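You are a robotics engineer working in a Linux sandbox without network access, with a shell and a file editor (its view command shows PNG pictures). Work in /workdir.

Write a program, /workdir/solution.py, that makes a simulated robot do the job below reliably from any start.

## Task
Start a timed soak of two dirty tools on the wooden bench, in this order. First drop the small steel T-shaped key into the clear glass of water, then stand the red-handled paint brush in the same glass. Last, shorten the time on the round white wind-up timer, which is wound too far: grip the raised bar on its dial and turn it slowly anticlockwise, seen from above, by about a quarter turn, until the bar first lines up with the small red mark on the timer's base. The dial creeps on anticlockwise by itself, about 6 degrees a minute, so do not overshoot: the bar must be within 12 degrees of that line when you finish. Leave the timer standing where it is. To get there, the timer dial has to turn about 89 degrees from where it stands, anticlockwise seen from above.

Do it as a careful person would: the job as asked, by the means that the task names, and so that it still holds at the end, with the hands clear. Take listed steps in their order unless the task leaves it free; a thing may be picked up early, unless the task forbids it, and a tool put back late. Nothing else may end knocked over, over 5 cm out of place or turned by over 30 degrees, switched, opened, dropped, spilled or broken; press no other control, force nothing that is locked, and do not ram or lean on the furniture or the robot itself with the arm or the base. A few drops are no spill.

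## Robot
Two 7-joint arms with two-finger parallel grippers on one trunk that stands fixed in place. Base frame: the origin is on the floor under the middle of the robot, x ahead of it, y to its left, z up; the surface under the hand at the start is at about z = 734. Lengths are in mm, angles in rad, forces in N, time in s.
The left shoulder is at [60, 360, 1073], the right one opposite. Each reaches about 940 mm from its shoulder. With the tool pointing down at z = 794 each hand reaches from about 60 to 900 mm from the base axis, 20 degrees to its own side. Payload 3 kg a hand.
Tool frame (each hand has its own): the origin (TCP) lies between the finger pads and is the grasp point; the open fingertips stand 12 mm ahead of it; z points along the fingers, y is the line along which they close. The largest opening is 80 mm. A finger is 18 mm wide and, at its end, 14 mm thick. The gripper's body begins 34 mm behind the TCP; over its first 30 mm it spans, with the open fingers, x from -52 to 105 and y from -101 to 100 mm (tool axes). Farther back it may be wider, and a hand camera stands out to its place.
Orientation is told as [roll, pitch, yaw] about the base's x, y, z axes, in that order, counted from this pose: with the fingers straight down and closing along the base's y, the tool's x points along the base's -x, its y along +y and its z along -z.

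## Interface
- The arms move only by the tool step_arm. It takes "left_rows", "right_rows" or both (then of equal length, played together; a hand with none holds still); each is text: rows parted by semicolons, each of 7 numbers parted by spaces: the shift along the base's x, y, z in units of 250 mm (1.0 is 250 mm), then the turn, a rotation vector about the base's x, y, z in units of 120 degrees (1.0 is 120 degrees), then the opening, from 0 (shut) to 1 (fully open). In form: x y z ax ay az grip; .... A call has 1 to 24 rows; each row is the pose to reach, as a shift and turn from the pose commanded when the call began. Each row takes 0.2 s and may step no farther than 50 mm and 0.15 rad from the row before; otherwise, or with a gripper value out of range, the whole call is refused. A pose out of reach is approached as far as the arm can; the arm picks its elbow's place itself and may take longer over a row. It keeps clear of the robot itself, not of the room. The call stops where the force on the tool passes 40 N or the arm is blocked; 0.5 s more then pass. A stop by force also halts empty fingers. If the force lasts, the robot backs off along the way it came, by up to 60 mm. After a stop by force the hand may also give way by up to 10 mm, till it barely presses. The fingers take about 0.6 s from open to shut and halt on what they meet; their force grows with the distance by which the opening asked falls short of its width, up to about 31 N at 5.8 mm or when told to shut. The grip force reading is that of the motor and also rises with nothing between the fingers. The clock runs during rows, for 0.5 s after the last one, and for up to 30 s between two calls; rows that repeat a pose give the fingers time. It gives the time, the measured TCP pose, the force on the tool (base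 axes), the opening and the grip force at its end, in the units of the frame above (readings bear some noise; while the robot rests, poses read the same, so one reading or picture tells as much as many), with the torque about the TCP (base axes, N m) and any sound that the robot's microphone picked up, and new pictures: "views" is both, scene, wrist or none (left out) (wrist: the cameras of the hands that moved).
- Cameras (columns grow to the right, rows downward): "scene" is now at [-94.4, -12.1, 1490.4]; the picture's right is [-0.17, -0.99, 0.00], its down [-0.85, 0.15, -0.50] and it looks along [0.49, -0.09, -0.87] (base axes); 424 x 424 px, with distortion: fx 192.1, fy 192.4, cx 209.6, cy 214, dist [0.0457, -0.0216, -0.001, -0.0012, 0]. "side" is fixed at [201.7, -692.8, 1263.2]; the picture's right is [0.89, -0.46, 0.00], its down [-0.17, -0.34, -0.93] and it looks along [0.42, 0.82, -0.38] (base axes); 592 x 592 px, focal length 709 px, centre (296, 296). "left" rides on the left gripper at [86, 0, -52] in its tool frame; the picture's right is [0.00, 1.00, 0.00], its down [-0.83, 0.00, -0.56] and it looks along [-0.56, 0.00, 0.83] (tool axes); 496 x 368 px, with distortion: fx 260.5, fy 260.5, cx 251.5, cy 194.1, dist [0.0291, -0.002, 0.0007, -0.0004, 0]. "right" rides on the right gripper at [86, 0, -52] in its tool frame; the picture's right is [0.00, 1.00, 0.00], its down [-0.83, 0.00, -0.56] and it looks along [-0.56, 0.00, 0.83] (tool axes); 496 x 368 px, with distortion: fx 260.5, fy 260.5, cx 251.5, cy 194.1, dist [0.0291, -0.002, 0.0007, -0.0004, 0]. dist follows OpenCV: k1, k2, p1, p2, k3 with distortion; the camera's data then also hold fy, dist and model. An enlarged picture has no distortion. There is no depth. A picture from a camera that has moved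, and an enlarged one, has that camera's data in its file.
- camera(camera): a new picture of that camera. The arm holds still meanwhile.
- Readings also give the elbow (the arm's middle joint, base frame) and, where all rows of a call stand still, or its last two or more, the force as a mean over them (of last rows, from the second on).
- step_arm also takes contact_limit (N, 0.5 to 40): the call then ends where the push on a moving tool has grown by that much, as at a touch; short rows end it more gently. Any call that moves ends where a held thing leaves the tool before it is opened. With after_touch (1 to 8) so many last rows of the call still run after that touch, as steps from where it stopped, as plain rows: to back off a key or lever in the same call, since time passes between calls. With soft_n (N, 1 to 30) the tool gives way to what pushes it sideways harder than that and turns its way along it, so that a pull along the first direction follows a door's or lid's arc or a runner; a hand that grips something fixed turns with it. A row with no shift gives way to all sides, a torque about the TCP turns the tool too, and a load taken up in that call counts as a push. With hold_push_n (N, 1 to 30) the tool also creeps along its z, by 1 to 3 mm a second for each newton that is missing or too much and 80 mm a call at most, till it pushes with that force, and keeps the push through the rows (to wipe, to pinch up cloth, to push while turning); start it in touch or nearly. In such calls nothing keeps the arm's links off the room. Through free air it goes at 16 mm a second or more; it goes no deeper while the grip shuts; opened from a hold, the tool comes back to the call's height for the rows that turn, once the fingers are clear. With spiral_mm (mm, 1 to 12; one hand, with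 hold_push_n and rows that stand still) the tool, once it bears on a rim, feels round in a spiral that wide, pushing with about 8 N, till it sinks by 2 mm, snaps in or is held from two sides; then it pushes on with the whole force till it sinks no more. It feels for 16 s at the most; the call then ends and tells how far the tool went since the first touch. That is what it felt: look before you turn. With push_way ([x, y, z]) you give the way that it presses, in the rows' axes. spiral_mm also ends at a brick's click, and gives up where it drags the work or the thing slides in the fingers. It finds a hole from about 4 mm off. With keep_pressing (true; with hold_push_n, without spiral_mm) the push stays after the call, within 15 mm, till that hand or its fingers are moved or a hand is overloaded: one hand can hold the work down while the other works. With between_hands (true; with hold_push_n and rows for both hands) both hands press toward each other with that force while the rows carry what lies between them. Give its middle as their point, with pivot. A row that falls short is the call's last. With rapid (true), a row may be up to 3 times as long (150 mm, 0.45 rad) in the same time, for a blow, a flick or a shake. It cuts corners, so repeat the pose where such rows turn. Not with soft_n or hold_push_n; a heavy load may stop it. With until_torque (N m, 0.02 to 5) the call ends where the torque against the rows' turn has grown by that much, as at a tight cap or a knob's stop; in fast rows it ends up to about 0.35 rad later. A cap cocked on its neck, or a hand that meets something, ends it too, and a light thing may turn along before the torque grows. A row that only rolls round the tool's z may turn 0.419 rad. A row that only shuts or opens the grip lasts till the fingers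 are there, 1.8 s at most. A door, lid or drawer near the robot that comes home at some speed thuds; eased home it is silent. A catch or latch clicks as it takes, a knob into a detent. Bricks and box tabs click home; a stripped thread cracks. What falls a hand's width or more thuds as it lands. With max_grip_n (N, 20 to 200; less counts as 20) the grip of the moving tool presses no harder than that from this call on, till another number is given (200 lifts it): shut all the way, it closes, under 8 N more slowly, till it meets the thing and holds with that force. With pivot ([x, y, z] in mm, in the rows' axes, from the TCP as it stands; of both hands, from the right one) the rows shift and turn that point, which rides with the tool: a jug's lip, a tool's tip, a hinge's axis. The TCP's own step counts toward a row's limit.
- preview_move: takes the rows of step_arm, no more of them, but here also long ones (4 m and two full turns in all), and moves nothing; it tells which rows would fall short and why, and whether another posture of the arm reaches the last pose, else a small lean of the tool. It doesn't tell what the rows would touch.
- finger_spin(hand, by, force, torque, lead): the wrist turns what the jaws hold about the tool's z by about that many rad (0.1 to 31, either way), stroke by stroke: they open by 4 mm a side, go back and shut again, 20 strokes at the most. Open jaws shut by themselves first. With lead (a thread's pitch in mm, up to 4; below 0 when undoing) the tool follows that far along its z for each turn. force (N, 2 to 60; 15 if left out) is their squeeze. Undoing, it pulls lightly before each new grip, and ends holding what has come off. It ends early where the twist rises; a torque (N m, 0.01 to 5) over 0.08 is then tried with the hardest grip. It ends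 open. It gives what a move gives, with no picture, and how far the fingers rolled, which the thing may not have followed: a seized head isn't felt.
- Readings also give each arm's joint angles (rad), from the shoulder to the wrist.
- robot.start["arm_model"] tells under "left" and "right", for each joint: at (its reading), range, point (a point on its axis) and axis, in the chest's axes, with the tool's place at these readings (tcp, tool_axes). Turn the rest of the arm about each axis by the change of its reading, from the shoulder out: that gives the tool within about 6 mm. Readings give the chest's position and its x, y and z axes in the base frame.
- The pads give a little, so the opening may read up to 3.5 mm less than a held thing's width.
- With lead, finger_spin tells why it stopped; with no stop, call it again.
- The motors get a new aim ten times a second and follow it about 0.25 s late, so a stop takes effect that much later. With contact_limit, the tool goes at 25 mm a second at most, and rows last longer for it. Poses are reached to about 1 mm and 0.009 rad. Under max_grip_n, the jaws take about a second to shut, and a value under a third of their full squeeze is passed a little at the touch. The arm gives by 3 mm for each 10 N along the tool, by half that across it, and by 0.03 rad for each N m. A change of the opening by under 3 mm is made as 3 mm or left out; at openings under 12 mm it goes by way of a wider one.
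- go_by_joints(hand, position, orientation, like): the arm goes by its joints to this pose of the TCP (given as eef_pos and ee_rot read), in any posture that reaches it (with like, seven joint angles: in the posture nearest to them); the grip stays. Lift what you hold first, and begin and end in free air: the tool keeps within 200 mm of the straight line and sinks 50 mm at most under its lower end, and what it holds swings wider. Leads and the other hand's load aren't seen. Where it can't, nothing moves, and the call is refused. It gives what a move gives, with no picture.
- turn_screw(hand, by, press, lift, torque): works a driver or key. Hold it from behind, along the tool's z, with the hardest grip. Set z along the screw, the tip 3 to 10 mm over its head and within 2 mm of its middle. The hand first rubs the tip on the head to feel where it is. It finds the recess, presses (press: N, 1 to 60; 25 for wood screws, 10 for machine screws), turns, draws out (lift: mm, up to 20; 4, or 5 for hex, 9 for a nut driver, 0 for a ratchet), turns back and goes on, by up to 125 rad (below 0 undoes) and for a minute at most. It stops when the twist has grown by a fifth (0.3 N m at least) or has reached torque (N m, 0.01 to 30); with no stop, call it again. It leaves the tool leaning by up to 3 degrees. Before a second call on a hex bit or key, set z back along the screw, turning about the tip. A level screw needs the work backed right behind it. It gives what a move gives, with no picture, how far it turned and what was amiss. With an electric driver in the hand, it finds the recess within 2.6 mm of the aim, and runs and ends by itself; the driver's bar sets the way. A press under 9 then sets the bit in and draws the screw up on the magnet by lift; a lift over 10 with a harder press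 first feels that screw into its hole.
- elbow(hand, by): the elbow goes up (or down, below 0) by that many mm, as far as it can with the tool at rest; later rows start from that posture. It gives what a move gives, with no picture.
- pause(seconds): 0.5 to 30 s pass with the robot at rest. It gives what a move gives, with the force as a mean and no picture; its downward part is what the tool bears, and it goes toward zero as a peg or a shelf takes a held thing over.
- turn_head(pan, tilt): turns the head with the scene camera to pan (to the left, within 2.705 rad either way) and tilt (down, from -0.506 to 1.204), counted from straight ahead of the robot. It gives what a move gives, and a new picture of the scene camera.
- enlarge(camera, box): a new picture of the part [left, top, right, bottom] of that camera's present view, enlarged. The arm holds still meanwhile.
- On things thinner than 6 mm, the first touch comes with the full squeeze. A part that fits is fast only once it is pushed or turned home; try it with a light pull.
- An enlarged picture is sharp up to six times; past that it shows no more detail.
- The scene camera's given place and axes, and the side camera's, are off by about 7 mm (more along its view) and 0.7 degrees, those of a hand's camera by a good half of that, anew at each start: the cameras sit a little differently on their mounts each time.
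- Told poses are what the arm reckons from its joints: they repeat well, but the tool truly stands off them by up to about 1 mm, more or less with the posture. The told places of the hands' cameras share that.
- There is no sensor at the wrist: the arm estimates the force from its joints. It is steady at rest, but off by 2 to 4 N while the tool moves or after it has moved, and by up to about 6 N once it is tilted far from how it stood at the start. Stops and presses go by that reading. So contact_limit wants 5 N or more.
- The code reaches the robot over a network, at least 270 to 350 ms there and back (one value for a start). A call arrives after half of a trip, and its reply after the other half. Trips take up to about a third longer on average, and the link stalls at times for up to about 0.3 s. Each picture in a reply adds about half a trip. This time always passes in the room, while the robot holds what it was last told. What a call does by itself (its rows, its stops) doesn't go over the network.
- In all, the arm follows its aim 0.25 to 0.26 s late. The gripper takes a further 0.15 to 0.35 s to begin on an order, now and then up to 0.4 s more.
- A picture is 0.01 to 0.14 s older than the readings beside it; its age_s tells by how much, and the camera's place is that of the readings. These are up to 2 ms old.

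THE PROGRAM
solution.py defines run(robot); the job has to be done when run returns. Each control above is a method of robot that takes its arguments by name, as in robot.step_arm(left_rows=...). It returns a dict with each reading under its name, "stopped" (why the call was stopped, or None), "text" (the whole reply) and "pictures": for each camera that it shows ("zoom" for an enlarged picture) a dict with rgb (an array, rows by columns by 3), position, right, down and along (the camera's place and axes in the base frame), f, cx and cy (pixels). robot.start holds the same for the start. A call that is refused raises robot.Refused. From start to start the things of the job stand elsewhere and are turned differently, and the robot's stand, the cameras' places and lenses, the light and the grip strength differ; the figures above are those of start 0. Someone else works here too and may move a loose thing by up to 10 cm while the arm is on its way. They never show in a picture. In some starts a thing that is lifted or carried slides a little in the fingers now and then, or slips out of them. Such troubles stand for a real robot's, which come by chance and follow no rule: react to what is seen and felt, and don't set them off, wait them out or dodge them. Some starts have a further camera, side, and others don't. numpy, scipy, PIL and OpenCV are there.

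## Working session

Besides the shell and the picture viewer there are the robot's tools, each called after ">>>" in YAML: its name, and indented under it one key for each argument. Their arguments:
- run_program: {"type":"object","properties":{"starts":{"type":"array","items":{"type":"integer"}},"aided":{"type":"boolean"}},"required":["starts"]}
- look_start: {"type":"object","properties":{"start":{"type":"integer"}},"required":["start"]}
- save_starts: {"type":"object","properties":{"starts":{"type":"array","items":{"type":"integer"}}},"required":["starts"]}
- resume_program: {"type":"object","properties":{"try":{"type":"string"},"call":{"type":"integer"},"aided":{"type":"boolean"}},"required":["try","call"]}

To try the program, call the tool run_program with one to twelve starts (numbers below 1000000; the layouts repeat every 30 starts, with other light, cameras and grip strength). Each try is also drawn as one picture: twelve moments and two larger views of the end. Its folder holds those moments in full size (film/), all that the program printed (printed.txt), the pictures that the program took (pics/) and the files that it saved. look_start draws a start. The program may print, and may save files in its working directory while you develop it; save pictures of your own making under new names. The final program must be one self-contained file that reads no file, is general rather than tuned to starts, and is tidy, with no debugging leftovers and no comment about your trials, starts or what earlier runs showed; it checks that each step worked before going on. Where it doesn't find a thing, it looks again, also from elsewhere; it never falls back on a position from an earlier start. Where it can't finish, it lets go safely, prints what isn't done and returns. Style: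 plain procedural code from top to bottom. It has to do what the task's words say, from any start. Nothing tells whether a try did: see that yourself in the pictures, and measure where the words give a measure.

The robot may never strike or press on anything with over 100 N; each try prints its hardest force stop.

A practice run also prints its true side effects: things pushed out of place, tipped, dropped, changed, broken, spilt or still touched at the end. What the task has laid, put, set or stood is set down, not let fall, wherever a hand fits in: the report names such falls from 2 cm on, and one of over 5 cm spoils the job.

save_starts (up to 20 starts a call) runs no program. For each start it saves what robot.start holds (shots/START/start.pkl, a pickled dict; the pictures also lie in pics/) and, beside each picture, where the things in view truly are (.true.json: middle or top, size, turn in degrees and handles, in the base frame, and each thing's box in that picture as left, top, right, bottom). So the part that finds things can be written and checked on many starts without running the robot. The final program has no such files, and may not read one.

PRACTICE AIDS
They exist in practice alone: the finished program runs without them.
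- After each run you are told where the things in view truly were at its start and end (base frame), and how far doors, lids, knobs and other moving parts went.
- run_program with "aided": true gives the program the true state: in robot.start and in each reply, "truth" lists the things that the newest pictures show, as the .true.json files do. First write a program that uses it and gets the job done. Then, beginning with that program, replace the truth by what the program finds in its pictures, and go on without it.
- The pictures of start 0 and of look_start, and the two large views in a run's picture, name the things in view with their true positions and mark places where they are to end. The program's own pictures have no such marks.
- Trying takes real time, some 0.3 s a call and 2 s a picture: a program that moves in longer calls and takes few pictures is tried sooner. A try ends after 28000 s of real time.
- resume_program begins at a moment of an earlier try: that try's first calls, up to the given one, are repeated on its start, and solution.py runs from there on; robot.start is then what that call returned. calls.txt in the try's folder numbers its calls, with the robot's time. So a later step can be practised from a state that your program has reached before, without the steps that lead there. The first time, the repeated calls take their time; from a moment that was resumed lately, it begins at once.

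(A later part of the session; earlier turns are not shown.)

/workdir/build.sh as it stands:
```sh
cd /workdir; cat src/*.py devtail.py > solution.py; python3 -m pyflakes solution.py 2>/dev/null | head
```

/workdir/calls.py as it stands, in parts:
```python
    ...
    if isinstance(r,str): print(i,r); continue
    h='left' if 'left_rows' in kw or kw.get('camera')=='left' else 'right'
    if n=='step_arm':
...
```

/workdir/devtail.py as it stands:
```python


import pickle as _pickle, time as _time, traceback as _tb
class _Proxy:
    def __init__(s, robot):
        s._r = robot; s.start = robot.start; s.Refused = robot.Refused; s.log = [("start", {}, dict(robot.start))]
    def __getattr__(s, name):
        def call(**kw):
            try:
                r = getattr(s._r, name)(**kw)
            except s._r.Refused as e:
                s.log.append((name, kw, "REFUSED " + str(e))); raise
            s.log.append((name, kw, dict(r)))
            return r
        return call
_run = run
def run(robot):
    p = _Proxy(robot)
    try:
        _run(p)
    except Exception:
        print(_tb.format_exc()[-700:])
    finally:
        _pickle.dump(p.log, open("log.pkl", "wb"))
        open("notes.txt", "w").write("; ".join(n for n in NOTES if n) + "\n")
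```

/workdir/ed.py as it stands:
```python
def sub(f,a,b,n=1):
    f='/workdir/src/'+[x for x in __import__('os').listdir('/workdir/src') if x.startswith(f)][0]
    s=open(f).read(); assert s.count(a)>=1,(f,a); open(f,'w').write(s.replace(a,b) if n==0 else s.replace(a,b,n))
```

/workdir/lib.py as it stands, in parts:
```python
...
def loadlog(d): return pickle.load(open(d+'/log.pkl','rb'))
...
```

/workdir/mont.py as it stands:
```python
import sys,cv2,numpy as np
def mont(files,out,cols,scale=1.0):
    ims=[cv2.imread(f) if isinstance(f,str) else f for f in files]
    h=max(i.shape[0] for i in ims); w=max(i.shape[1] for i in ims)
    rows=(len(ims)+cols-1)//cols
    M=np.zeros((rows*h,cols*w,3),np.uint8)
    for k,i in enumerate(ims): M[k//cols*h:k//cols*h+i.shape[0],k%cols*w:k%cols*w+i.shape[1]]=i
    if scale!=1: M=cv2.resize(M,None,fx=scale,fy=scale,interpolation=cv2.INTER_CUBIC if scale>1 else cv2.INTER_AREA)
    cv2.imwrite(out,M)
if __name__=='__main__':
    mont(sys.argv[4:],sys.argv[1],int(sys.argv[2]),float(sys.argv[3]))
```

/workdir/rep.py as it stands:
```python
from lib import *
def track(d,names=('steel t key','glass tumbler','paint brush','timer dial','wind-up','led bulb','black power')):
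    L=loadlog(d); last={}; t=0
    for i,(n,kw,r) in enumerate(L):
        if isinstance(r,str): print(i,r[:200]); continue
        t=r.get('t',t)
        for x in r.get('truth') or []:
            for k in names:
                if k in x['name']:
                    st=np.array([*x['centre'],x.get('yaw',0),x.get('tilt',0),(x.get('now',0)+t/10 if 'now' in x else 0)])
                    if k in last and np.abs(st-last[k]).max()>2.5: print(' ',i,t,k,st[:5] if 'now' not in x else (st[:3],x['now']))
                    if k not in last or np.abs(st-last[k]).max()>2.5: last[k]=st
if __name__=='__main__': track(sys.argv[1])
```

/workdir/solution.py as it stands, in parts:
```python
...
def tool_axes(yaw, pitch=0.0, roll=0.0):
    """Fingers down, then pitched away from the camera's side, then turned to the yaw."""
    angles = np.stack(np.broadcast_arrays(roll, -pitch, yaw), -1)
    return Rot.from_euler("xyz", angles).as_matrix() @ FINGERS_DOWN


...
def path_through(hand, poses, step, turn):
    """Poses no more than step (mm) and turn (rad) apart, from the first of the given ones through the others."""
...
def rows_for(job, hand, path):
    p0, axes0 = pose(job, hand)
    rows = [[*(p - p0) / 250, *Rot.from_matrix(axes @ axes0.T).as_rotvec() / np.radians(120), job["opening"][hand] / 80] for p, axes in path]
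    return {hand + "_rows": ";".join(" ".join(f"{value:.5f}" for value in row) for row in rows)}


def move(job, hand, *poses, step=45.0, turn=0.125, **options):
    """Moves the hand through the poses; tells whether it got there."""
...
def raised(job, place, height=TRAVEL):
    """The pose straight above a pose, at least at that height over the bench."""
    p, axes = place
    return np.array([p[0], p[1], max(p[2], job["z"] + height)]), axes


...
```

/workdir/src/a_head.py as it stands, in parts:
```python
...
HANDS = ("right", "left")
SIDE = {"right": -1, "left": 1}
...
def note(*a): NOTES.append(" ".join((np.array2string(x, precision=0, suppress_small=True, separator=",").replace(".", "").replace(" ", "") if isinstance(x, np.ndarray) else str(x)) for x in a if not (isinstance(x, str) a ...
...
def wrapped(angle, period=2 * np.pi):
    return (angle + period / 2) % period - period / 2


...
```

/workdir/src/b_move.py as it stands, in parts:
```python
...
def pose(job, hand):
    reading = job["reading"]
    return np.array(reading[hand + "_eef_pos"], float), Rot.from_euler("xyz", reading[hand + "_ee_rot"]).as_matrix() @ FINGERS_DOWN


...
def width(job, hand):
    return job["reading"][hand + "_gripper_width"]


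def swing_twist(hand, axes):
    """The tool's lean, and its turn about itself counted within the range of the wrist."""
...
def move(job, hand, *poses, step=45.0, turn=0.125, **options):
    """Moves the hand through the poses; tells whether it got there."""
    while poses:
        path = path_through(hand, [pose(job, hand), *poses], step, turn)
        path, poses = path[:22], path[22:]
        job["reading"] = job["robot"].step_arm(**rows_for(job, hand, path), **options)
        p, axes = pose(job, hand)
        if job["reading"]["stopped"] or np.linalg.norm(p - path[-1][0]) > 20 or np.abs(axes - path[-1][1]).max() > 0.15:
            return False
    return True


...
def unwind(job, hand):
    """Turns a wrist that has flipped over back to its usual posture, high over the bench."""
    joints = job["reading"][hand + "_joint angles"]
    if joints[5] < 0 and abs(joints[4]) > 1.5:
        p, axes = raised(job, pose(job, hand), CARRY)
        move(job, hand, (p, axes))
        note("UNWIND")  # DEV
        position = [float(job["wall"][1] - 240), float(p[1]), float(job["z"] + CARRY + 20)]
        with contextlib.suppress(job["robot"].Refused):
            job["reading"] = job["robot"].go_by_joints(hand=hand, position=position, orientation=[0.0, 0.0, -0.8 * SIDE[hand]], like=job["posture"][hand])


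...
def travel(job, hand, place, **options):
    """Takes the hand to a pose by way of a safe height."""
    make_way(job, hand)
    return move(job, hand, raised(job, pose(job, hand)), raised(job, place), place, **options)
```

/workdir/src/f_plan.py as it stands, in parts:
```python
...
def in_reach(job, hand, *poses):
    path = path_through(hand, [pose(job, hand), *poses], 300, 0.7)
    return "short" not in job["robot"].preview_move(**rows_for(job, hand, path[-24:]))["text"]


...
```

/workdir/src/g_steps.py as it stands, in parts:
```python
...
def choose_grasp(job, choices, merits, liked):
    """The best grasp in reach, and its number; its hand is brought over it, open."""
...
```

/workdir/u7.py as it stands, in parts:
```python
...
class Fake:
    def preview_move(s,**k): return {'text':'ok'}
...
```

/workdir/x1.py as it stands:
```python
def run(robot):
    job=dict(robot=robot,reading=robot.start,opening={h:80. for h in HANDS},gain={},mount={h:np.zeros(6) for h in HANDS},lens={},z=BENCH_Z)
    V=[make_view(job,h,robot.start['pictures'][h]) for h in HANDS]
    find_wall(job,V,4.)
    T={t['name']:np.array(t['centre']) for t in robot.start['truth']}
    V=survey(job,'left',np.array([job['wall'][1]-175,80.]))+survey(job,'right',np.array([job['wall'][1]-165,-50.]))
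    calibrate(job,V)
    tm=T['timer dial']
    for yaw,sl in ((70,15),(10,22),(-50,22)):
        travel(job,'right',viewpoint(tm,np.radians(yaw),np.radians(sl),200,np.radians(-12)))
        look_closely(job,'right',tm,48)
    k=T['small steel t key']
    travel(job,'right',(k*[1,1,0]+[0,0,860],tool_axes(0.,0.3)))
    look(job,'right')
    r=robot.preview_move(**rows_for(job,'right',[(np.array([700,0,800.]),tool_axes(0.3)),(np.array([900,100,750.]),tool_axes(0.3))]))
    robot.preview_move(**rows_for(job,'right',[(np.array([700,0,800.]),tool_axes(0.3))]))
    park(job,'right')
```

>>> run_program:
  starts: [216,229,231]
  aided: true

```text
start 216: the program ran to its end; ended at 820 s after 383 calls; force stops 0; side effects: none; picture: runs/027_start216/film.png
truly, at the start (base frame, mm): small steel t key middle [695.0, 35.0, 738.0], turned -6.0 degrees; glass tumbler middle [595.0, 42.0, 780.0], turned -90.0 degrees; medium red paint brush middle [641.0, 167.0, 741.0], turned 31.0 degrees; timer dial middle [717.0, -63.0, 763.0], turned to 268.9 degrees (shut 0.0, open 330.0); keyboard power slider middle [676.0, -145.0, 751.0], slid to 0.0 (shut 0.0, open 5.0); brown capacitor middle [690.0, -165.0, 757.0], turned -64.0 degrees; black webbing strap middle [616.0, 312.0, 743.0], its own corners [[614.0, 185.0, 735.0], [606.0, 345.0, 747.0], [587.0, 368.0, 741.0], [584.0, 192.0, 735.0]], 88% lying open; brown capacitor middle [699.0, -160.0, 757.0], turned -63.0 degrees; grey aaa battery middle [691.0, -111.0, 747.0], turned -63.0 degrees; pale grey light switch middle [627.0, 348.0, 740.0], turned -73.0 degrees; black and red screwdriver middle [661.0, -332.0, 749.0], turned -53.0 degrees; green aaa battery middle [711.0, -150.0, 747.0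], turned -63.0 degrees; black keyboard middle [696.0, -221.0, 745.0], turned -63.0 degrees; round wind-up timer middle [717.0, -63.0, 747.0], turned -63.0 degrees; big led bulb middle [720.0, 165.0, 766.0], turned -76.0 degrees; blue bottle opener middle [746.0, 307.0, 736.0], turned -150.0 degrees
truly, at the end (base frame, mm): small steel t key middle [593.0, 42.0, 750.0], turned -40.0 degrees; glass tumbler middle [595.0, 42.0, 780.0], turned -90.0 degrees; medium red paint brush middle [623.0, 184.0, 741.0], turned 51.0 degrees; timer dial middle [717.0, -63.0, 763.0], turned to 186.9 degrees (shut 0.0, open 330.0); junction box lid middle [582.0, -409.0, 758.0], turned -134.0 degrees; white junction box middle [579.0, -405.0, 745.0], turned -134.0 degrees; black aerial middle [570.0, 500.0, 740.0], turned -90.0 degrees; blue plastic clip middle [599.0, -548.0, 744.0], turned -90.0 degrees; pale grey light switch middle [627.0, 348.0, 740.0], turned -73.0 degrees; black webbing strap middle [616.0, 312.0, 743.0], its own corners [[614.0, 185.0, 735.0], [606.0, 345.0, 747.0], [587.0, 368.0, 741.0], [584.0, 192.0, 735.0]], 88% lying open; black and red screwdriver middle [661.0, -332.0, 749.0], turned -53.0 degrees; clear case lid middle [752.0, -450.0, 760.0], turned to -0.0 degrees (shut 0.0, open 150.0); white card insert middle [630.0, 660.0, 763.0], turned -167.0 degrees; round yellow sticker middle [746.0, 520.0, 762.0], its own corners [[735.0, 531.0, 762.0], [735.0, 509.0, 762.0], [761.0, 509.0, 762.0], [761.0, 531.0, 762.0]], 100% lying open; small black speaker middle [744.0, -444.0, 746.0], turned 174.0 degrees; black trim bar middle [688.0, 607.0, 741.0], turned -159.0 degrees
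truly, parts that move: timer dial turns from 0 (shut) to 330 (open) degrees: 268.9 at the start, 186.9 to 268.9 on the way, 186.9 at the end; keyboard power slider slides from 0 (shut) to 5 (open) mm: 0 at the start, 0 to 0 on the way, 0 at the end; clear case lid turns from 0 (shut) to 150 (open) degrees: -0 at the start, -0 to -0 on the way, -0 at the end; keyboard battery spring slides from 0 (shut) to 6 (open) mm: 2.6 at the start, 2.6 to 2.6 on the way, 2.6 at the end; carriage guide rod slides from 0 (shut) to 26 (open) mm: 0 at the start, 0 to 0 on the way, 0 at the end; perfume bottle sprayer slides from 0 (shut) to 2 (open) mm: -0 at the start, -0 to -0 on the way, -0 at the end
Not done, as the brush did not get into the glass: stand the brush in the glass; turn the timer's bar to the red mark

start 229: the program ran to its end; ended at 202 s after 104 calls; force stops 0; side effects: none; picture: runs/027_start229/film.png
truly, at the start (base frame, mm): small steel t key middle [706.0, -22.0, 738.0], turned -136.0 degrees; glass tumbler middle [595.0, -8.0, 780.0], turned -90.0 degrees; medium red paint brush middle [641.0, 116.0, 741.0], turned 31.0 degrees; timer dial middle [717.0, -113.0, 763.0], turned to 268.8 degrees (shut 0.0, open 330.0); black webbing strap middle [617.0, 261.0, 743.0], its own corners [[614.0, 134.0, 735.0], [606.0, 294.0, 747.0], [587.0, 318.0, 741.0], [584.0, 141.0, 735.0]], 88% lying open; pale grey light switch middle [627.0, 298.0, 740.0], turned -73.0 degrees; keyboard power slider middle [676.0, -195.0, 751.0], slid to 0.0 (shut 0.0, open 5.0); brown capacitor middle [690.0, -215.0, 757.0], turned -64.0 degrees; brown capacitor middle [699.0, -211.0, 757.0], turned -63.0 degrees; grey aaa battery middle [691.0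, -161.0, 747.0], turned -63.0 degrees; green aaa battery middle [711.0, -200.0, 747.0], turned -63.0 degrees; big led bulb middle [720.0, 115.0, 766.0], turned -76.0 degrees; round wind-up timer middle [717.0, -113.0, 747.0], turned -63.0 degrees; black keyboard middle [696.0, -271.0, 745.0], turned -63.0 degrees; blue bottle opener middle [746.0, 257.0, 736.0], turned -150.0 degrees; black and red screwdriver middle [661.0, -382.0, 749.0], turned -53.0 degrees
truly, at the end (base frame, mm): small steel t key middle [596.0, -10.0, 750.0], turned 144.0 degrees; glass tumbler middle [595.0, -8.0, 780.0], turned -90.0 degrees; medium red paint brush middle [577.0, 21.0, 831.0], turned -59.0 degrees; timer dial middle [716.0, -112.0, 763.0], turned to 181.5 degrees (shut 0.0, open 330.0); junction box lid middle [582.0, -459.0, 758.0], turned -134.0 degrees; black aerial middle [570.0, 450.0, 740.0], turned -90.0 degrees; white junction box middle [579.0, -455.0, 745.0], turned -134.0 degrees; black and red screwdriver middle [661.0, -382.0, 749.0], turned -53.0 degrees; blue plastic clip middle [599.0, -598.0, 744.0], turned -90.0 degrees; white card insert middle [630.0, 610.0, 763.0], turned -167.0 degrees; pale grey light switch middle [627.0, 298.0, 740.0], turned -73.0 degrees; black trim bar middle [688.0, 557.0, 741.0], turned -159.0 degrees; black webbing strap middle [617.0, 261.0, 743.0], its own corners [[614.0, 134.0, 735.0], [606.0, 294.0, 747.0], [587.0, 318.0, 741.0], [584.0, 141.0, 735.0]], 88% lying open; round yellow sticker middle [746.0, 470.0, 762.0], its own corners [[735.0, 481.0, 762.0], [735.0, 459.0, 762.0], [761.0, 459.0, 762.0], [761.0, 481.0, 762.0]], 100% lying open; clear case lid middle [752.0, -500.0, 760.0], turned to -0.0 degrees (shut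 0.0, open 150.0); small black speaker middle [744.0, -494.0, 746.0], turned 174.0 degrees
truly, parts that move: timer dial turns from 0 (shut) to 330 (open) degrees: 268.8 at the start, 181.5 to 268.8 on the way, 181.5 at the end; keyboard power slider slides from 0 (shut) to 5 (open) mm: 0 at the start, 0 to 0 on the way, 0 at the end; clear case lid turns from 0 (shut) to 150 (open) degrees: -0 at the start, -0 to -0 on the way, -0 at the end; keyboard battery spring slides from 0 (shut) to 6 (open) mm: 2.6 at the start, 2.6 to 2.6 on the way, 2.6 at the end; carriage guide rod slides from 0 (shut) to 26 (open) mm: 0 at the start, 0 to 0 on the way, 0 at the end

start 231: the program ran to its end; ended at 201 s after 101 calls; force stops 0; side effects: none; picture: runs/027_start231/film.png
truly, at the start (base frame, mm): small steel t key middle [667.0, 38.0, 738.0], turned 151.0 degrees; glass tumbler middle [545.0, 42.0, 780.0], turned -90.0 degrees; medium red paint brush middle [591.0, 166.0, 741.0], turned 31.0 degrees; timer dial middle [667.0, -63.0, 763.0], turned to 268.9 degrees (shut 0.0, open 330.0); black webbing strap middle [567.0, 312.0, 743.0], its own corners [[564.0, 184.0, 735.0], [556.0, 344.0, 747.0], [537.0, 368.0, 741.0], [534.0, 191.0, 735.0]], 88% lying open; brown capacitor middle [640.0, -165.0, 757.0], turned -64.0 degrees; keyboard power slider middle [626.0, -145.0, 751.0], slid to 0.0 (shut 0.0, open 5.0); brown capacitor middle [649.0, -160.0, 757.0], turned -63.0 degrees; big led bulb middle [670.0, 165.0, 766.0], turned -76.0 degrees; pale grey light switch middle [577.0, 348.0, 740.0], turned -73.0 degrees; grey aaa battery middle [641.0, -111.0, 747.0], turned -63.0 degrees; green aaa battery middle [661.0, -150.0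, 747.0], turned -63.0 degrees; black and red screwdriver middle [611.0, -332.0, 749.0], turned -53.0 degrees; black power adapter middle [601.0, 111.0, 749.0], turned 176.0 degrees; black keyboard middle [646.0, -221.0, 745.0], turned -63.0 degrees; round wind-up timer middle [667.0, -63.0, 747.0], turned -63.0 degrees
truly, at the end (base frame, mm): small steel t key middle [546.0, 40.0, 750.0], turned 145.0 degrees; glass tumbler middle [545.0, 42.0, 780.0], turned -90.0 degrees; medium red paint brush middle [523.0, 67.0, 831.0], turned -52.0 degrees; timer dial middle [665.0, -61.0, 763.0], turned to 182.7 degrees (shut 0.0, open 330.0); junction box lid middle [532.0, -409.0, 758.0], turned -134.0 degrees; white junction box middle [529.0, -405.0, 745.0], turned -134.0 degrees; blue plastic clip middle [549.0, -548.0, 744.0], turned -90.0 degrees; pale grey light switch middle [577.0, 348.0, 740.0], turned -73.0 degrees; black webbing strap middle [567.0, 312.0, 743.0], its own corners [[564.0, 184.0, 735.0], [556.0, 345.0, 747.0], [537.0, 368.0, 741.0], [534.0, 191.0, 735.0]], 88% lying open; black and red screwdriver middle [611.0, -332.0, 749.0], turned -53.0 degrees; clear case lid middle [702.0, -450.0, 760.0], turned to -0.0 degrees (shut 0.0, open 150.0); round yellow sticker middle [696.0, 520.0, 762.0], its own corners [[685.0, 531.0, 762.0], [685.0, 509.0, 762.0], [711.0, 509.0, 762.0], [711.0, 531.0, 762.0]], 100% lying open; small black speaker middle [694.0, -444.0, 746.0], turned 174.0 degrees; white power adapter middle [696.0, 521.0, 748.0], turned -90.0 degrees; marker cap middle [569.0, -672.0, 744.0], turned 82.0 degrees; clear plastic case middle [702.0, -450.0, 746.0], turned 174.0 degrees
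truly, parts that move: timer dial turns from 0 (shut) to 330 (open) degrees: 268.9 at the start, 182.7 to 268.9 on the way, 182.7 at the end; keyboard power slider slides from 0 (shut) to 5 (open) mm: 0 at the start, 0 to 0 on the way, 0 at the end; clear case lid turns from 0 (shut) to 150 (open) degrees: -0 at the start, -0 to -0 on the way, -0 at the end; keyboard battery spring slides from 0 (shut) to 6 (open) mm: 2.6 at the start, 2.6 to 2.6 on the way, 2.6 at the end; carriage guide rod slides from 0 (shut) to 26 (open) mm: 0 at the start, 0 to 0 on the way, 0 at the end
```

```bash
cd /workdir && for s in 216 229 231; do echo "== $s"; cut -c1-700 runs/027_start$s/notes.txt | head -6; done; python3 - <<'E'
from lib import *
L=loadlog('runs/027_start216')
k=0
for i in range(45,130):
    n,kw,r=L[i]
    if n=='preview_move': print(i,n,list(kw)[0][0],len(list(kw.values())[0].split(';')),r['text'][:160].replace('\n',' | '))
    elif n=='step_arm':
        h='left' if 'left_rows' in kw else 'right'; p,A=pose({'reading':r},h)
        print(i,h[0],p,np.degrees(swing_twist(h,A)).round(),r[h+'_joint angles'],r[h+'_gripper_width'])
    if i>85: break
E
```

```text
== 216

KEY t47 [695,36,742] [0.86]; r m6 s4; a4 s-20 p18 y153 o24 r8; seen [3,0] [0.84]; touch -3.3; w 4.5 F38 up0.7; glass [-1,1] [0.48]; drop [0,-20] r40; rim [-0,0] [0.59]; in [-3,1] [0.82]; 
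BRUSH t89 [560,115,743] [0.56]; l m-1 s168 try5; a48 s0 p-15 y31 o26 r-5; seen 3.2 [0.95]; touch 23.3; EMPTY; G [-2,-0] [0.59]; 
BRUSH t127 [558,116,742] [0.87]; l m11 s115; a30 s20 p-15 y51 o33 r3; touch -4.0; w 19.8 F38 up-0.1; glass [2,0] [0.57]; lean -300 n0; watch 65; held None [0.42]; glass [-1,-2] [0.67]; lean -300 n0; glass [-0,0] [0.69]; lean -300 n0; PUT BACK; touch -9.0 none; G [-0,1] [0.51]; 
BRUSH t227 [564,107,739] [0.93]; l m13 s104; a30 s4 p-15 y56 o27 r4; touch -4.0; w 19.8 F38 up0.1; glass [1,0] [0.61]; lean -300 n0; watch 65; held None [0.42]; glass [-1,-2] [0.71]; lean -300 n0; glass [0,0] [0.66]; lean -300 n0; PUT BACK; touch -8.8 none; G [-1,2] [0.5]; 
BRUSH t326 [564,106,739] [0.94]; l m13 s103; a30 s4 p-15 y56 o29 r4; touch -3.8; w 19.5 F38 up-0.1; glass [1,-0] [0.57]; lean -300 n0; watch 65; held None [0.42]; glass [-1,-2] [0.68]; lean -300 n0; glass [0,0] [0.68]; lean -300 n0; PUT BACK; touch -8.5 none; G [-1,2] [0.48]; 
== 229

KEY t46 [706,-22,740] [0.85]; r m8 s53 try1; a4 s-10 p0 y-147 o21 r9; seen [1,1] [0.85]; touch -1.2; w 5.1 F24 up0.1; glass [-0,1] [0.56]; drop [-60,-35] r26; rim [-1,1] [0.74]; in [-0,-1] [0.83]; 
BRUSH t88 [558,65,742] [0.69]; r m0 s57 try6; a27 s24 p-15 y56 o34 r3; seen 2.8 [0.95]; touch -1.3; w 17.6 F24 up-0.2; glass [1,-0] [0.67]; lean 120 n0; watch 170; watch 120; held [-7,8,-3] [0.85]; rim [-2,-1] [0.73]; low 3; held [3,2,-6] [0.65]; rim [-3,-1] [0.52]; end [11,-15,15]; end [12,-23,17]; 
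DIAL t164 [718,-112] [44,117]; r m29 s91; q0 p0 sh1.0 r13; touch -1.5; w 4.7; T -0.09 F [1.6, 0.1, 31.2] z-2.8; 
DIAL t197 [716,-112] [115,117]
== 231

KEY t47 [666,38,738] [0.88]; r m8 s66; a4 s-10 p0 y141 o21 r9; seen [-0,-0] [0.86]; touch -0.3; w 4.6 F43 up0.0; glass [-1,-1] [0.45]; drop [0,-35] r26; rim [0,1] [0.72]; in [-1,-1] [0.85]; 
BRUSH t89 [507,117,740] [0.66]; r m2 s53 try4; a30 s20 p-15 y51 o31 r3; seen 1.7 [0.95]; touch -0.5; w 19.7 F42 up-0.1; glass [0,0] [0.54]; lean 120 n0; watch 170; watch 120; held [2,4,2] [0.89]; rim [1,0] [0.7]; low 7; held [3,-0,-9] [0.69]; rim [1,-0] [0.51]; end [12,-19,19]; end [12,-24,17]; 
DIAL t164 [666,-62] [44,117]; r m29 s118; q0 p0 sh1.0 r14; touch -0.8; w 4.6; T -0.19 F [3.1, 0.7, 29.1] z-1.9; 
DIAL t196 [664,-60] [115,119]
46 r [ 505.2 -448.5 1058. ] [  0.   0. 149.] [-0.044, -0.267, -0.147, 2.395, -0.038, 1.012, -2.77] 80.1
47 preview_move l 7 left hand would fall short: row 6, 7 (row 6: joint 2, 7 at its end (1 is at the shoulder); short by 5.0 mm and 0.506 rad; another posture of the arm reaches the
48 preview_move l 6 left hand would fall short: row 5, 6 (row 5: joint 2, 7 at its end (1 is at the shoulder); short by 8.0 mm and 0.681 rad; another posture of the arm reaches the
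49 preview_move l 6 left hand would fall short: row 5, 6 (row 5: joint 2, 7 at its end (1 is at the shoulder); short by 9.0 mm and 0.75 rad; another posture of the arm reaches the 
50 preview_move l 6 left hand would fall short: row 5, 6 (row 5: joint 2, 7 at its end (1 is at the shoulder); short by 10.0 mm and 0.803 rad; another posture of the arm reaches th
51 preview_move l 6 left hand would fall short: row 5, 6 (row 5: joint 2, 7 at its end (1 is at the shoulder); short by 10.0 mm and 0.908 rad; another posture of the arm reaches th
52 preview_move l 6 every row is in reach
53 l [575.7 196.7 984.6] [-6. 10. -3.] [-1.621, -0.738, 1.682, 2.014, 0.864, 1.382, -0.36] 80.1
54 l [593.  137.4 867.9] [-8. 12. 31.] [-1.768, -0.972, 1.923, 1.902, 1.121, 1.349, 0.232] 80.1
56 l [593.  137.  867.7] [-8. 12. 31.] [-1.768, -0.972, 1.923, 1.902, 1.121, 1.347, 0.232] 26.4
57 l [593.7 136.5 868.2] [-8. 13. 31.] [-1.777, -0.974, 1.927, 1.89, 1.117, 1.36, 0.237] 26.4
58 l [593.  136.4 775.8] [-8. 13. 31.] [-1.859, -1.096, 2.077, 1.866, 1.248, 1.251, 0.176] 26.4
59 l [592.8 136.6 806.3] [-8. 13. 31.] [-1.829, -1.052, 2.028, 1.883, 1.208, 1.283, 0.192] 26.4
60 l [593.  137.  877.5] [-8. 13. 31.] [-1.765, -0.956, 1.911, 1.901, 1.107, 1.363, 0.236] 26.4
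61 l [565.1 211.4 968.6] [-4.  8. 31.] [-1.553, -0.838, 1.616, 2.103, 0.949, 1.349, 0.171] 80.1
63 l [655.2 209.7 967.5] [-5.  8. 31.] [-1.901, -0.901, 1.817, 1.754, 0.958, 1.426, 0.213] 80.1
65 l [655.8  81.3 968.4] [-5.  7. 31.] [-1.836, -0.951, 1.881, 1.587, 0.998, 1.447, 0.44] 80.1
67 l [564.1  81.  967.8] [-5.  7. 31.] [-1.491, -0.859, 1.723, 1.944, 0.99, 1.358, 0.408] 80.1
69 preview_move l 2 every row is in reach
70 l [576.6 127.7 868. ] [-12.  10.  51.] [-1.696, -0.934, 1.906, 1.998, 1.201, 1.293, 0.525] 80.1
71 l [576.6 127.7 868.1] [-12.  10.  51.] [-1.696, -0.934, 1.904, 2.0, 1.201, 1.293, 0.525] 33.6
72 l [577.  127.8 868.2] [-12.   9.  51.] [-1.689, -0.932, 1.902, 2.007, 1.208, 1.283, 0.529] 33.6
73 l [576.5 128.4 748.5] [-12.   9.  51.] [-1.822, -1.105, 2.117, 1.941, 1.389, 1.168, 0.436] 33.3
74 l [583.2 132.1 748.7] [-12.   9.  51.] [-1.841, -1.112, 2.117, 1.922, 1.384, 1.176, 0.435] 33.6
75 l [583.2 132.2 748.6] [-12.   9.  51.] [-1.841, -1.112, 2.117, 1.922, 1.386, 1.175, 0.435] 19.8
76 l [582.7 132.3 778.9] [-12.   9.  51.] [-1.808, -1.065, 2.065, 1.951, 1.344, 1.203, 0.459] 19.8
77 l [ 582.7  132.8 1037.6] [-12.   9.  51.] [-1.569, -0.752, 1.618, 1.897, 0.956, 1.506, 0.675] 19.8
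78 l [ 614.    66.4 1038.6] [-3.  2. 51.] [-1.58, -0.899, 1.665, 1.723, 0.96, 1.447, 0.819] 19.8
80 preview_move l 8 every row is in reach
81 l [ 611.7   71.  1027.2] [ 46. -26. -51.] [-1.337, -1.129, 1.698, 1.838, 0.22, 1.052, -0.483] 19.8
82 l [ 612.3   71.1 1028.3] [  79.  -44. -119.] [-1.346, -1.299, 1.799, 1.784, -0.358, 1.148, -1.267] 19.8
83 preview_move r 3 right hand would fall short: row 3 (row 3: the arm is stretched; short by 147.0 mm and 0.332 rad; no clear posture reaches the last pose from here)
84 preview_move r 2 every row is in reach
85 r [ 695.6 -102.  1078.2] [ 15.  10. 125.] [0.222, 0.503, 0.108, 1.349, 0.255, 1.393, -1.92] 80.1
```

```bash
cd /workdir && python3 - <<'E'
from ed import sub
sub('g','np.abs(wrapped(leans - np.radians(90 - 28 * SIDE[hand])))','np.abs(wrapped(leans + np.radians(118 * SIDE[hand])))')
sub('g','''    grasp, n = choose_grasp(job, choices, merits, {liked: 6.0})''','''    grasp, n = choose_grasp(job, choices, merits, {liked: 6.0, "right": -50})''')
E
sh build.sh
```

```text
(no output)
```

>>> run_program:
  starts: [216,232]
  aided: true

```text
start 216: the program ran to its end; ended at 262 s after 133 calls; force stops 0; side effects: none; picture: runs/028_start216/film.png
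truly, at the start (base frame, mm): small steel t key middle [695.0, 35.0, 738.0], turned -6.0 degrees; glass tumbler middle [595.0, 42.0, 780.0], turned -90.0 degrees; medium red paint brush middle [641.0, 167.0, 741.0], turned 31.0 degrees; timer dial middle [717.0, -63.0, 763.0], turned to 268.9 degrees (shut 0.0, open 330.0); keyboard power slider middle [676.0, -145.0, 751.0], slid to 0.0 (shut 0.0, open 5.0); brown capacitor middle [690.0, -165.0, 757.0], turned -64.0 degrees; black webbing strap middle [616.0, 312.0, 743.0], its own corners [[614.0, 185.0, 735.0], [606.0, 345.0, 747.0], [587.0, 368.0, 741.0], [584.0, 192.0, 735.0]], 88% lying open; brown capacitor middle [699.0, -160.0, 757.0], turned -63.0 degrees; grey aaa battery middle [691.0, -111.0, 747.0], turned -63.0 degrees; pale grey light switch middle [627.0, 348.0, 740.0], turned -73.0 degrees; black and red screwdriver middle [661.0, -332.0, 749.0], turned -53.0 degrees; green aaa battery middle [711.0, -150.0, 747.0], turned -63.0 degrees; black keyboard middle [696.0, -221.0, 745.0], turned -63.0 degrees; round wind-up timer middle [717.0, -63.0, 747.0], turned -63.0 degrees; big led bulb middle [720.0, 165.0, 766.0], turned -76.0 degrees; blue bottle opener middle [746.0, 307.0, 736.0], turned -150.0 degrees
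truly, at the end (base frame, mm): small steel t key middle [593.0, 43.0, 750.0], turned -64.0 degrees; glass tumbler middle [595.0, 42.0, 780.0], turned -90.0 degrees; medium red paint brush middle [577.0, 15.0, 829.0], turned 57.0 degrees; timer dial middle [718.0, -59.0, 763.0], turned to 182.4 degrees (shut 0.0, open 330.0); junction box lid middle [582.0, -409.0, 758.0], turned -134.0 degrees; white junction box middle [579.0, -405.0, 745.0], turned -134.0 degrees; black aerial middle [570.0, 500.0, 740.0], turned -90.0 degrees; blue plastic clip middle [599.0, -548.0, 744.0], turned -90.0 degrees; pale grey light switch middle [627.0, 348.0, 740.0], turned -73.0 degrees; black webbing strap middle [616.0, 312.0, 743.0], its own corners [[614.0, 185.0, 735.0], [606.0, 345.0, 747.0], [587.0, 368.0, 741.0], [584.0, 192.0, 735.0]], 88% lying open; black and red screwdriver middle [661.0, -332.0, 749.0], turned -53.0 degrees; clear case lid middle [752.0, -450.0, 760.0], turned to -0.0 degrees (shut 0.0, open 150.0); white card insert middle [630.0, 660.0, 763.0], turned -167.0 degrees; round yellow sticker middle [746.0, 520.0, 762.0], its own corners [[735.0, 531.0, 762.0], [735.0, 509.0, 762.0], [761.0, 509.0, 762.0], [761.0, 531.0, 762.0]], 100% lying open; small black speaker middle [744.0, -444.0, 746.0], turned 174.0 degrees; black trim bar middle [688.0, 607.0, 741.0], turned -159.0 degrees
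truly, parts that move: timer dial turns from 0 (shut) to 330 (open) degrees: 268.9 at the start, 182.4 to 268.9 on the way, 182.4 at the end; keyboard power slider slides from 0 (shut) to 5 (open) mm: 0 at the start, 0 to 0 on the way, 0 at the end; clear case lid turns from 0 (shut) to 150 (open) degrees: -0 at the start, -0 to -0 on the way, -0 at the end; keyboard battery spring slides from 0 (shut) to 6 (open) mm: 2.6 at the start, 2.6 to 2.6 on the way, 2.6 at the end; carriage guide rod slides from 0 (shut) to 26 (open) mm: 0 at the start, 0 to 0 on the way, 0 at the end; perfume bottle sprayer slides from 0 (shut) to 2 (open) mm: -0 at the start, -0 to -0 on the way, -0 at the end

start 232: the program ran to its end; ended at 234 s after 121 calls; force stops 0; side effects: none; picture: runs/028_start232/film.png
truly, at the start (base frame, mm): small steel t key middle [681.0, 25.0, 738.0], turned 18.0 degrees; glass tumbler middle [595.0, 42.0, 780.0], turned -90.0 degrees; medium red paint brush middle [641.0, 166.0, 741.0], turned 31.0 degrees; timer dial middle [717.0, -63.0, 763.0], turned to 268.9 degrees (shut 0.0, open 330.0); brown capacitor middle [690.0, -165.0, 757.0], turned -64.0 degrees; black and red screwdriver middle [661.0, -332.0, 749.0], turned -53.0 degrees; brown capacitor middle [699.0, -161.0, 757.0], turned -63.0 degrees; keyboard power slider middle [676.0, -145.0, 751.0], slid to 0.0 (shut 0.0, open 5.0); black keyboard middle [696.0, -221.0, 745.0], turned -63.0 degrees; green aaa battery middle [711.0, -150.0, 747.0], turned -63.0 degrees; grey aaa battery middle [691.0, -111.0, 747.0], turned -63.0 degrees; black webbing strap middle [617.0, 311.0, 743.0], its own corners [[614.0, 184.0, 735.0], [606.0, 344.0, 747.0],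 [587.0, 368.0, 741.0], [584.0, 191.0, 735.0]], 88% lying open; junction box lid middle [582.0, -409.0, 758.0], turned -134.0 degrees; pale grey light switch middle [627.0, 348.0, 740.0], turned -73.0 degrees; round wind-up timer middle [717.0, -63.0, 747.0], turned -63.0 degrees; carriage guide rod middle [791.0, -245.0, 752.0], slid to 0.0 (shut 0.0, open 26.0)
truly, at the end (base frame, mm): small steel t key middle [594.0, 41.0, 751.0], turned 27.0 degrees; glass tumbler middle [595.0, 42.0, 780.0], turned -90.0 degrees; medium red paint brush middle [573.0, 12.0, 833.0], turned 55.0 degrees; timer dial middle [718.0, -63.0, 763.0], turned to 181.3 degrees (shut 0.0, open 330.0); junction box lid middle [582.0, -409.0, 758.0], turned -134.0 degrees; white junction box middle [579.0, -405.0, 745.0], turned -134.0 degrees; black aerial middle [570.0, 500.0, 740.0], turned -90.0 degrees; blue plastic clip middle [599.0, -548.0, 744.0], turned -90.0 degrees; pale grey light switch middle [627.0, 348.0, 740.0], turned -73.0 degrees; black webbing strap middle [617.0, 311.0, 743.0], its own corners [[614.0, 184.0, 735.0], [606.0, 344.0, 747.0], [587.0, 368.0, 741.0], [584.0, 191.0, 735.0]], 88% lying open; black and red screwdriver middle [661.0, -332.0, 749.0], turned -53.0 degrees; clear case lid middle [752.0, -450.0, 760.0], turned to -0.0 degrees (shut 0.0, open 150.0); round yellow sticker middle [746.0, 520.0, 762.0], its own corners [[735.0, 531.0, 762.0], [735.0, 509.0, 762.0], [761.0, 509.0, 762.0], [761.0, 531.0, 762.0]], 100% lying open; white card insert middle [630.0, 660.0, 763.0], turned -167.0 degrees; small black speaker middle [744.0, -444.0, 746.0], turned 174.0 degrees; black trim bar middle [688.0, 607.0, 741.0], turned -159.0 degrees
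truly, parts that move: timer dial turns from 0 (shut) to 330 (open) degrees: 268.9 at the start, 181.3 to 268.9 on the way, 181.3 at the end; keyboard power slider slides from 0 (shut) to 5 (open) mm: 0 at the start, 0 to 0 on the way, 0 at the end; carriage guide rod slides from 0 (shut) to 26 (open) mm: 0 at the start, 0 to 0 on the way, 0 at the end; clear case lid turns from 0 (shut) to 150 (open) degrees: -0 at the start, -0 to -0 on the way, -0 at the end; keyboard battery spring slides from 0 (shut) to 6 (open) mm: 2.6 at the start, 2.6 to 2.6 on the way, 2.6 at the end; perfume bottle sprayer slides from 0 (shut) to 2 (open) mm: -0 at the start, -0 to -0 on the way, -0 at the end
```

```bash
cd /workdir && for s in 216 232; do echo "== $s"; cut -c1-700 runs/028_start$s/notes.txt | head -8; done; python3 rep.py runs/028_start216 | tail -22;  python3 blocked.py runs/028_start216 runs/028_start232
```

```text
== 216

KEY t47 [695,36,742] [0.86]; r m6 s22; a4 s-20 p9 y153 o24 r7; seen [2,-0] [0.85]; touch -3.4; w 4.8 F38 up0.0; glass [-1,0] [0.45]; drop [0,-30] r34; rim [-1,1] [0.7]; in [-2,3] [0.83]; 
BRUSH t89 [561,115,744] [0.56]; l m-4 s175 try6; a56 s-4 p-10 y28 o24 r-8; seen 7.3 [0.97]; touch 23.9; EMPTY; G [-2,1] [0.56]; 
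BRUSH t127 [559,116,742] [0.89]; l m11 s115; a30 s20 p-15 y51 o33 r3; touch -4.2; w 19.8 F38 up0.1; glass [3,-0] [0.5]; lean -120 n0; watch 170; watch 120; held [5,-9,-9] [0.87]; rim [-3,1] [0.75]; low 0 none; held [2,0,-4] [0.66]; rim [-3,1] [0.43]; end [8,16,11]; end [13,23,11]; 
DIAL t192 [716,-64] [47,117]; r m28 s75; q0 p0 sh1.0 r12; touch -3.8; w 4.5; T 0.11 F [-1.1, 0.2, 29.6] z-5.0; 
DIAL t231 [715,-60] [116,130]; r m29 s75; q0 p0 sh1.0 r20; touch -3.8; w 4.5; T -0.04 F [-2.9, -0.2, 29.4] z-4.8; 
DIAL t257 [717,-58] [128,131]
== 232

KEY t47 [681,26,739] [0.81]; l m6 s44; a4 s10 p18 y208 o21 r7; seen [0,0] [0.79]; touch 0.2; w 4.6 F41 up0.1; glass [-0,-0] [0.5]; drop [0,-20] r40; rim [0,0] [0.71]; in [-2,-0] [0.86]; 
BRUSH t92 [558,116,742] [0.65]; l m-3 s177 try7; a56 s-4 p-10 y28 o24 r-7; seen 4.8 [0.9]; touch 28.1; EMPTY; G [-0,0] [0.68]; 
BRUSH t127 [558,116,744] [0.72]; l m10 s105; a24 s24 p-20 y55 o34 r4; touch 0.3; w 17.0 F41 up-0.2; glass [1,1] [0.6]; lean -120 n0; watch 170; watch 120; held [-3,7,-5] [0.81]; rim [-1,-0] [0.68]; low 14; low 14; held [1,0,-4] [0.69]; rim [-2,-0] [0.58]; end [8,15,22]; end [14,23,23]; 
DIAL t193 [718,-63] [47,117]; r m28 s73; q0 p0 sh1.0 r13; touch -0.8; w 4.6; T 0.09 F [-1.2, 2.4, 29.2] z-1.8; 
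DIAL t230 [717,-62] [116,118]
  75 142.4 black power [661. 110. 749. 175.   0.]
  76 143.8 paint brush [629. 181. 743.  47.   4.]
  77 145.7 paint brush [628. 181. 773.  47.   4.]
  78 148.7 paint brush [ 628.  181. 1032.   47.    4.]
  79 150.3 paint brush [ 658.  117. 1044.   47.   13.]
  82 156.0 paint brush [590.  24. 964.  45.  73.]
  90 166.7 paint brush [584.  19. 940.  56.  75.]
  91 171.9 steel t key [593.  43. 750. -64.   0.]
  91 171.9 paint brush [583.  19. 836.  59.  63.]
  95 175.7 paint brush [577.  15. 829.  57.  55.]
  111 219.5 timer dial (array([717., -61., 763.]), 208.5)
  111 219.5 wind-up [717. -61. 747. -53.   0.]
  112 221.9 timer dial (array([716., -61., 763.]), 195.2)
  112 221.9 wind-up [716. -61. 747. -50.   0.]
  113 223.9 timer dial (array([712., -63., 763.]), 195.1)
  113 223.9 wind-up [712. -63. 747. -50.   0.]
  114 225.3 timer dial (array([715., -62., 763.]), 195.1)
  114 225.3 wind-up [715. -62. 747. -50.   0.]
  126 248.8 timer dial (array([716., -61., 763.]), 183.7)
  127 250.6 timer dial (array([713., -63., 763.]), 183.7)
  128 251.9 timer dial (array([718., -59., 763.]), 183.7)
  128 251.9 wind-up [718. -59. 747. -49.   0.]
start216 59 [602.7 139.6 776.2] [-4.  9. 28.] [0.7, 1.8, 0.2] ): the force on the tool changed b [('glass', -0.8, [19.0, -79.0, -34.0]), ('er adapter', 1.7, [-9.0, -26.0, 11.0])]
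start232 60 [599.4 140.9 776.7] [-5.  9. 28.] [-0.2, 0.1, 2.4] ): the force on the tool changed b [('glass', -3.2, [19.0, -87.0, -34.0]), ('er adapter', 2.4, [-9.0, -17.0, 11.0])]
start232 92 [569.7  -2.5 920.7] [-75.  44.  57.] [-0.8, 2.5, 4.2] ): the force on the tool changed b [('aint brush', 12.8, [-62.0, 20.0, -112.0]), ('g led bulb', 44.0, [-55.0, 0.0, -220.0])]
start232 93 [570.4  -2.5 920. ] [-74.  44.  57.] [0.7, 3.0, 4.9] : the force on the tool changed by [('aint brush', 13.3, [-62.0, 20.0, -112.0]), ('glass', 44.2, [-52.0, 17.0, -44.0])]
```

```bash
cd /workdir && sed -n 44,54p runs/028_start216/calls.txt | tr '\n' ';'; cat > x8.py <<'E'
def run(robot):
    job=dict(robot=robot,reading=robot.start,opening={'right':80.,'left':80.},z=734.,wall=(np.array([1.,0]),830.))
    job['reading']=robot.pause(seconds=0.5)
    h='left'
    print(pose(job,h)[0], np.degrees(swing_twist(h,pose(job,h)[1])), job['reading'][h+'_joint angles'])
    for yaw,pit in ((43,-10),(51,-15),(55,-20),(70,-15)):
        A=tool_axes(np.radians(yaw),np.radians(pit)); P=np.array([577,128,750.])
        out=[]
        for step,turn in ((300,.7),(150,.4),(100,.25),(80,.2)):
            path=path_through(h,[pose(job,h),raised(job,(P,A)),(P,A)],step,turn)
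            t=robot.preview_move(**rows_for(job,h,path[-24:]))['text']
            out.append((len(path),'ok' if 'short' not in t else t[t.find('row'):][:70]))
        print(yaw,out)
    A=tool_axes(np.radians(51),np.radians(-15))
    print(move(job,h,raised(job,(P,A))),pose(job,h)[0], np.degrees(swing_twist(h,pose(job,h)[1])), job['reading'][h+'_joint angles'])
E
cat src/[a-y]_*.py x8.py > solution.py
```

```text
44 89.1 s step_arm;45 89.4 s enlarge;46 96.0 s step_arm;47 96.4 s preview_move;48 96.7 s preview_move;49 97.0 s preview_move;50 97.3 s preview_move;51 97.7 s preview_move;52 98.1 s preview_move;53 98.4 s preview_move;54 103.7 s step_arm;
```

>>> resume_program:
  try: "028_start216"
  call: 46
  aided: true

```text
start 216: the program ran to its end; ended at 110 s after 19 calls; force stops 0; side effects: none; picture: runs/029_start216/film.png
truly, at the start (base frame, mm): small steel t key middle [695.0, 35.0, 738.0], turned -6.0 degrees; glass tumbler middle [595.0, 42.0, 780.0], turned -90.0 degrees; medium red paint brush middle [641.0, 167.0, 741.0], turned 31.0 degrees; timer dial middle [717.0, -63.0, 763.0], turned to 268.9 degrees (shut 0.0, open 330.0); keyboard power slider middle [676.0, -145.0, 751.0], slid to 0.0 (shut 0.0, open 5.0); brown capacitor middle [690.0, -165.0, 757.0], turned -64.0 degrees; black webbing strap middle [616.0, 312.0, 743.0], its own corners [[614.0, 185.0, 735.0], [606.0, 345.0, 747.0], [587.0, 368.0, 741.0], [584.0, 192.0, 735.0]], 88% lying open; brown capacitor middle [699.0, -160.0, 757.0], turned -63.0 degrees; grey aaa battery middle [691.0, -111.0, 747.0], turned -63.0 degrees; pale grey light switch middle [627.0, 348.0, 740.0], turned -73.0 degrees; black and red screwdriver middle [661.0, -332.0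, 749.0], turned -53.0 degrees; green aaa battery middle [711.0, -150.0, 747.0], turned -63.0 degrees; black keyboard middle [696.0, -221.0, 745.0], turned -63.0 degrees; round wind-up timer middle [717.0, -63.0, 747.0], turned -63.0 degrees; big led bulb middle [720.0, 165.0, 766.0], turned -76.0 degrees; blue bottle opener middle [746.0, 307.0, 736.0], turned -150.0 degrees
truly, at the end (base frame, mm): small steel t key middle [594.0, 43.0, 750.0], turned -68.0 degrees; glass tumbler middle [595.0, 42.0, 780.0], turned -90.0 degrees; medium red paint brush middle [641.0, 167.0, 741.0], turned 31.0 degrees; timer dial middle [717.0, -63.0, 763.0], turned to 257.8 degrees (shut 0.0, open 330.0); black power adapter middle [651.0, 111.0, 749.0], turned 176.0 degrees; big led bulb middle [720.0, 165.0, 766.0], turned -76.0 degrees; black webbing strap middle [616.0, 312.0, 743.0], its own corners [[614.0, 185.0, 735.0], [606.0, 345.0, 747.0], [587.0, 368.0, 741.0], [584.0, 192.0, 735.0]], 88% lying open; grey battery cover middle [790.0, 133.0, 741.0], turned -133.0 degrees; junction box lid middle [582.0, -409.0, 758.0], turned -134.0 degrees; round wind-up timer middle [717.0, -63.0, 747.0], turned -63.0 degrees; pale grey light switch middle [627.0, 348.0, 740.0], turned -73.0 degrees; white junction box middle [579.0, -405.0, 745.0], turned -134.0 degrees; blue bottle opener middle [746.0, 307.0, 736.0], turned -150.0 degrees; blue plastic clip middle [599.0, -548.0, 744.0], turned -90.0 degrees; grey aaa battery middle [691.0, -111.0, 747.0], turned -63.0 degrees; keyboard power slider middle [676.0, -145.0, 751.0], slid to 0.0 (shut 0.0, open 5.0)
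truly, parts that move: timer dial turns from 0 (shut) to 330 (open) degrees: 268.9 at the start, 257.8 to 268.9 on the way, 257.8 at the end; keyboard power slider slides from 0 (shut) to 5 (open) mm: 0 at the start, 0 to 0 on the way, 0 at the end; clear case lid turns from 0 (shut) to 150 (open) degrees: -0 at the start, -0 to -0 on the way, -0 at the end; carriage guide rod slides from 0 (shut) to 26 (open) mm: 0 at the start, 0 to 0 on the way, 0 at the end
[ 501.8  449.4 1054.1] [-1.57457944e-01  3.83331347e-02 -1.48682433e+02] [-1.087, -0.407, 0.836, 2.4, 0.346, 1.051, -3.067]
43 [(6, 'row 5, 6 (row 5: joint 2, 7 at its end (1 is at the shoulder); short b'), (11, 'row 9, 10, 11 (row 9: joint 2, 7 at its end (1 is at the shoulder); sh'), (17, 'row 14, 15, 16, 17 (row 14: joint 2, 7 at its end (1 is at the shoulde'), (20, 'row 16, 17, 18, 19, 20 (row 16: joint 2, 7 at its end (1 is at the sho')]
51 [(6, 'row 5, 6 (row 5: joint 2, 7 at its end (1 is at the shoulder); short b'), (11, 'row 9, 10, 11 (row 9: joint 2, 7 at its end (1 is at the shoulder); sh'), (17, 'row 13, 14, 15, 16, 17 (row 13: joint 2, 7 at its end (1 is at the sho'), (21, 'row 17, 18, 19, 20, 21 (row 17: joint 2, 7 at its end (1 is at the sho')]
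55 [(7, 'row 6, 7 (row 6: joint 2, 7 at its end (1 is at the shoulder); short b'), (11, 'row 8, 9, 10, 11 (row 8: joint 2, 7 at its end (1 is at the shoulder);'), (18, 'row 14, 15, 16, 17, 18 (row 14: joint 2, 7 at its end (1 is at the sho'), (21, 'row 16, 17, 18, 19, 20, 21 (row 16: joint 2, 7 at its end (1 is at the')]
70 [(7, 'row 5, 6, 7 (row 5: joint 2, 7 at its end (1 is at the shoulder); shor'), (12, 'row 9, 10, 11, 12 (row 9: joint 2, 7 at its end (1 is at the shoulder)'), (19, 'row 14, 15, 16, 17, 18, 19 (row 14: joint 2, 7 at its end (1 is at the'), (23, 'row 17, 18, 19, 20, 21, 22, 23 (row 17: joint 2, 7 at its end (1 is at')]
True [577.3 128.9 964.5] [-11.64126951   9.2036739   51.23735001] [-1.583, -0.895, 1.681, 1.976, 1.114, 1.45, 0.586]
```

```bash
cd /workdir && python3 - <<'E'
from ed import sub
sub('g','''    liked = HANDS[int(job["timer"][1] > job["glass"][1] + 100) ^ (attempt in (4, 6))]
    liked = "left"  # DEV
    grasp, n = choose_grasp(job, choices, merits, {liked: 6.0, "right": -50})
''','''    on_timer_side = "left" if job["timer"][1] > job["glass"][1] + 100 else "right"
    grasp, n = choose_grasp(job, choices, merits, {on_timer_side: -6.0 if attempt in (4, 6) else 6.0})
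''')
sub('f','''    for _ in range(24):
        which, number''','''    brought_near = set()
    for _ in range(24):
        which, number''')
sub('f','''        if in_reach(job, hand, *route(number)):
            job["hand"] = hand
''','''        reachable = in_reach(job, hand, *route(number))
        if not reachable and hand not in brought_near and spare[hand][number] > 20:
            brought_near.add(hand)
            travel(job, hand, route(number)[0])
            reachable = in_reach(job, hand, *route(number))
            note("near", reachable)  # DEV
        if reachable:
            job["hand"] = hand
''')
E
sh build.sh
```

```text
(no output)
```

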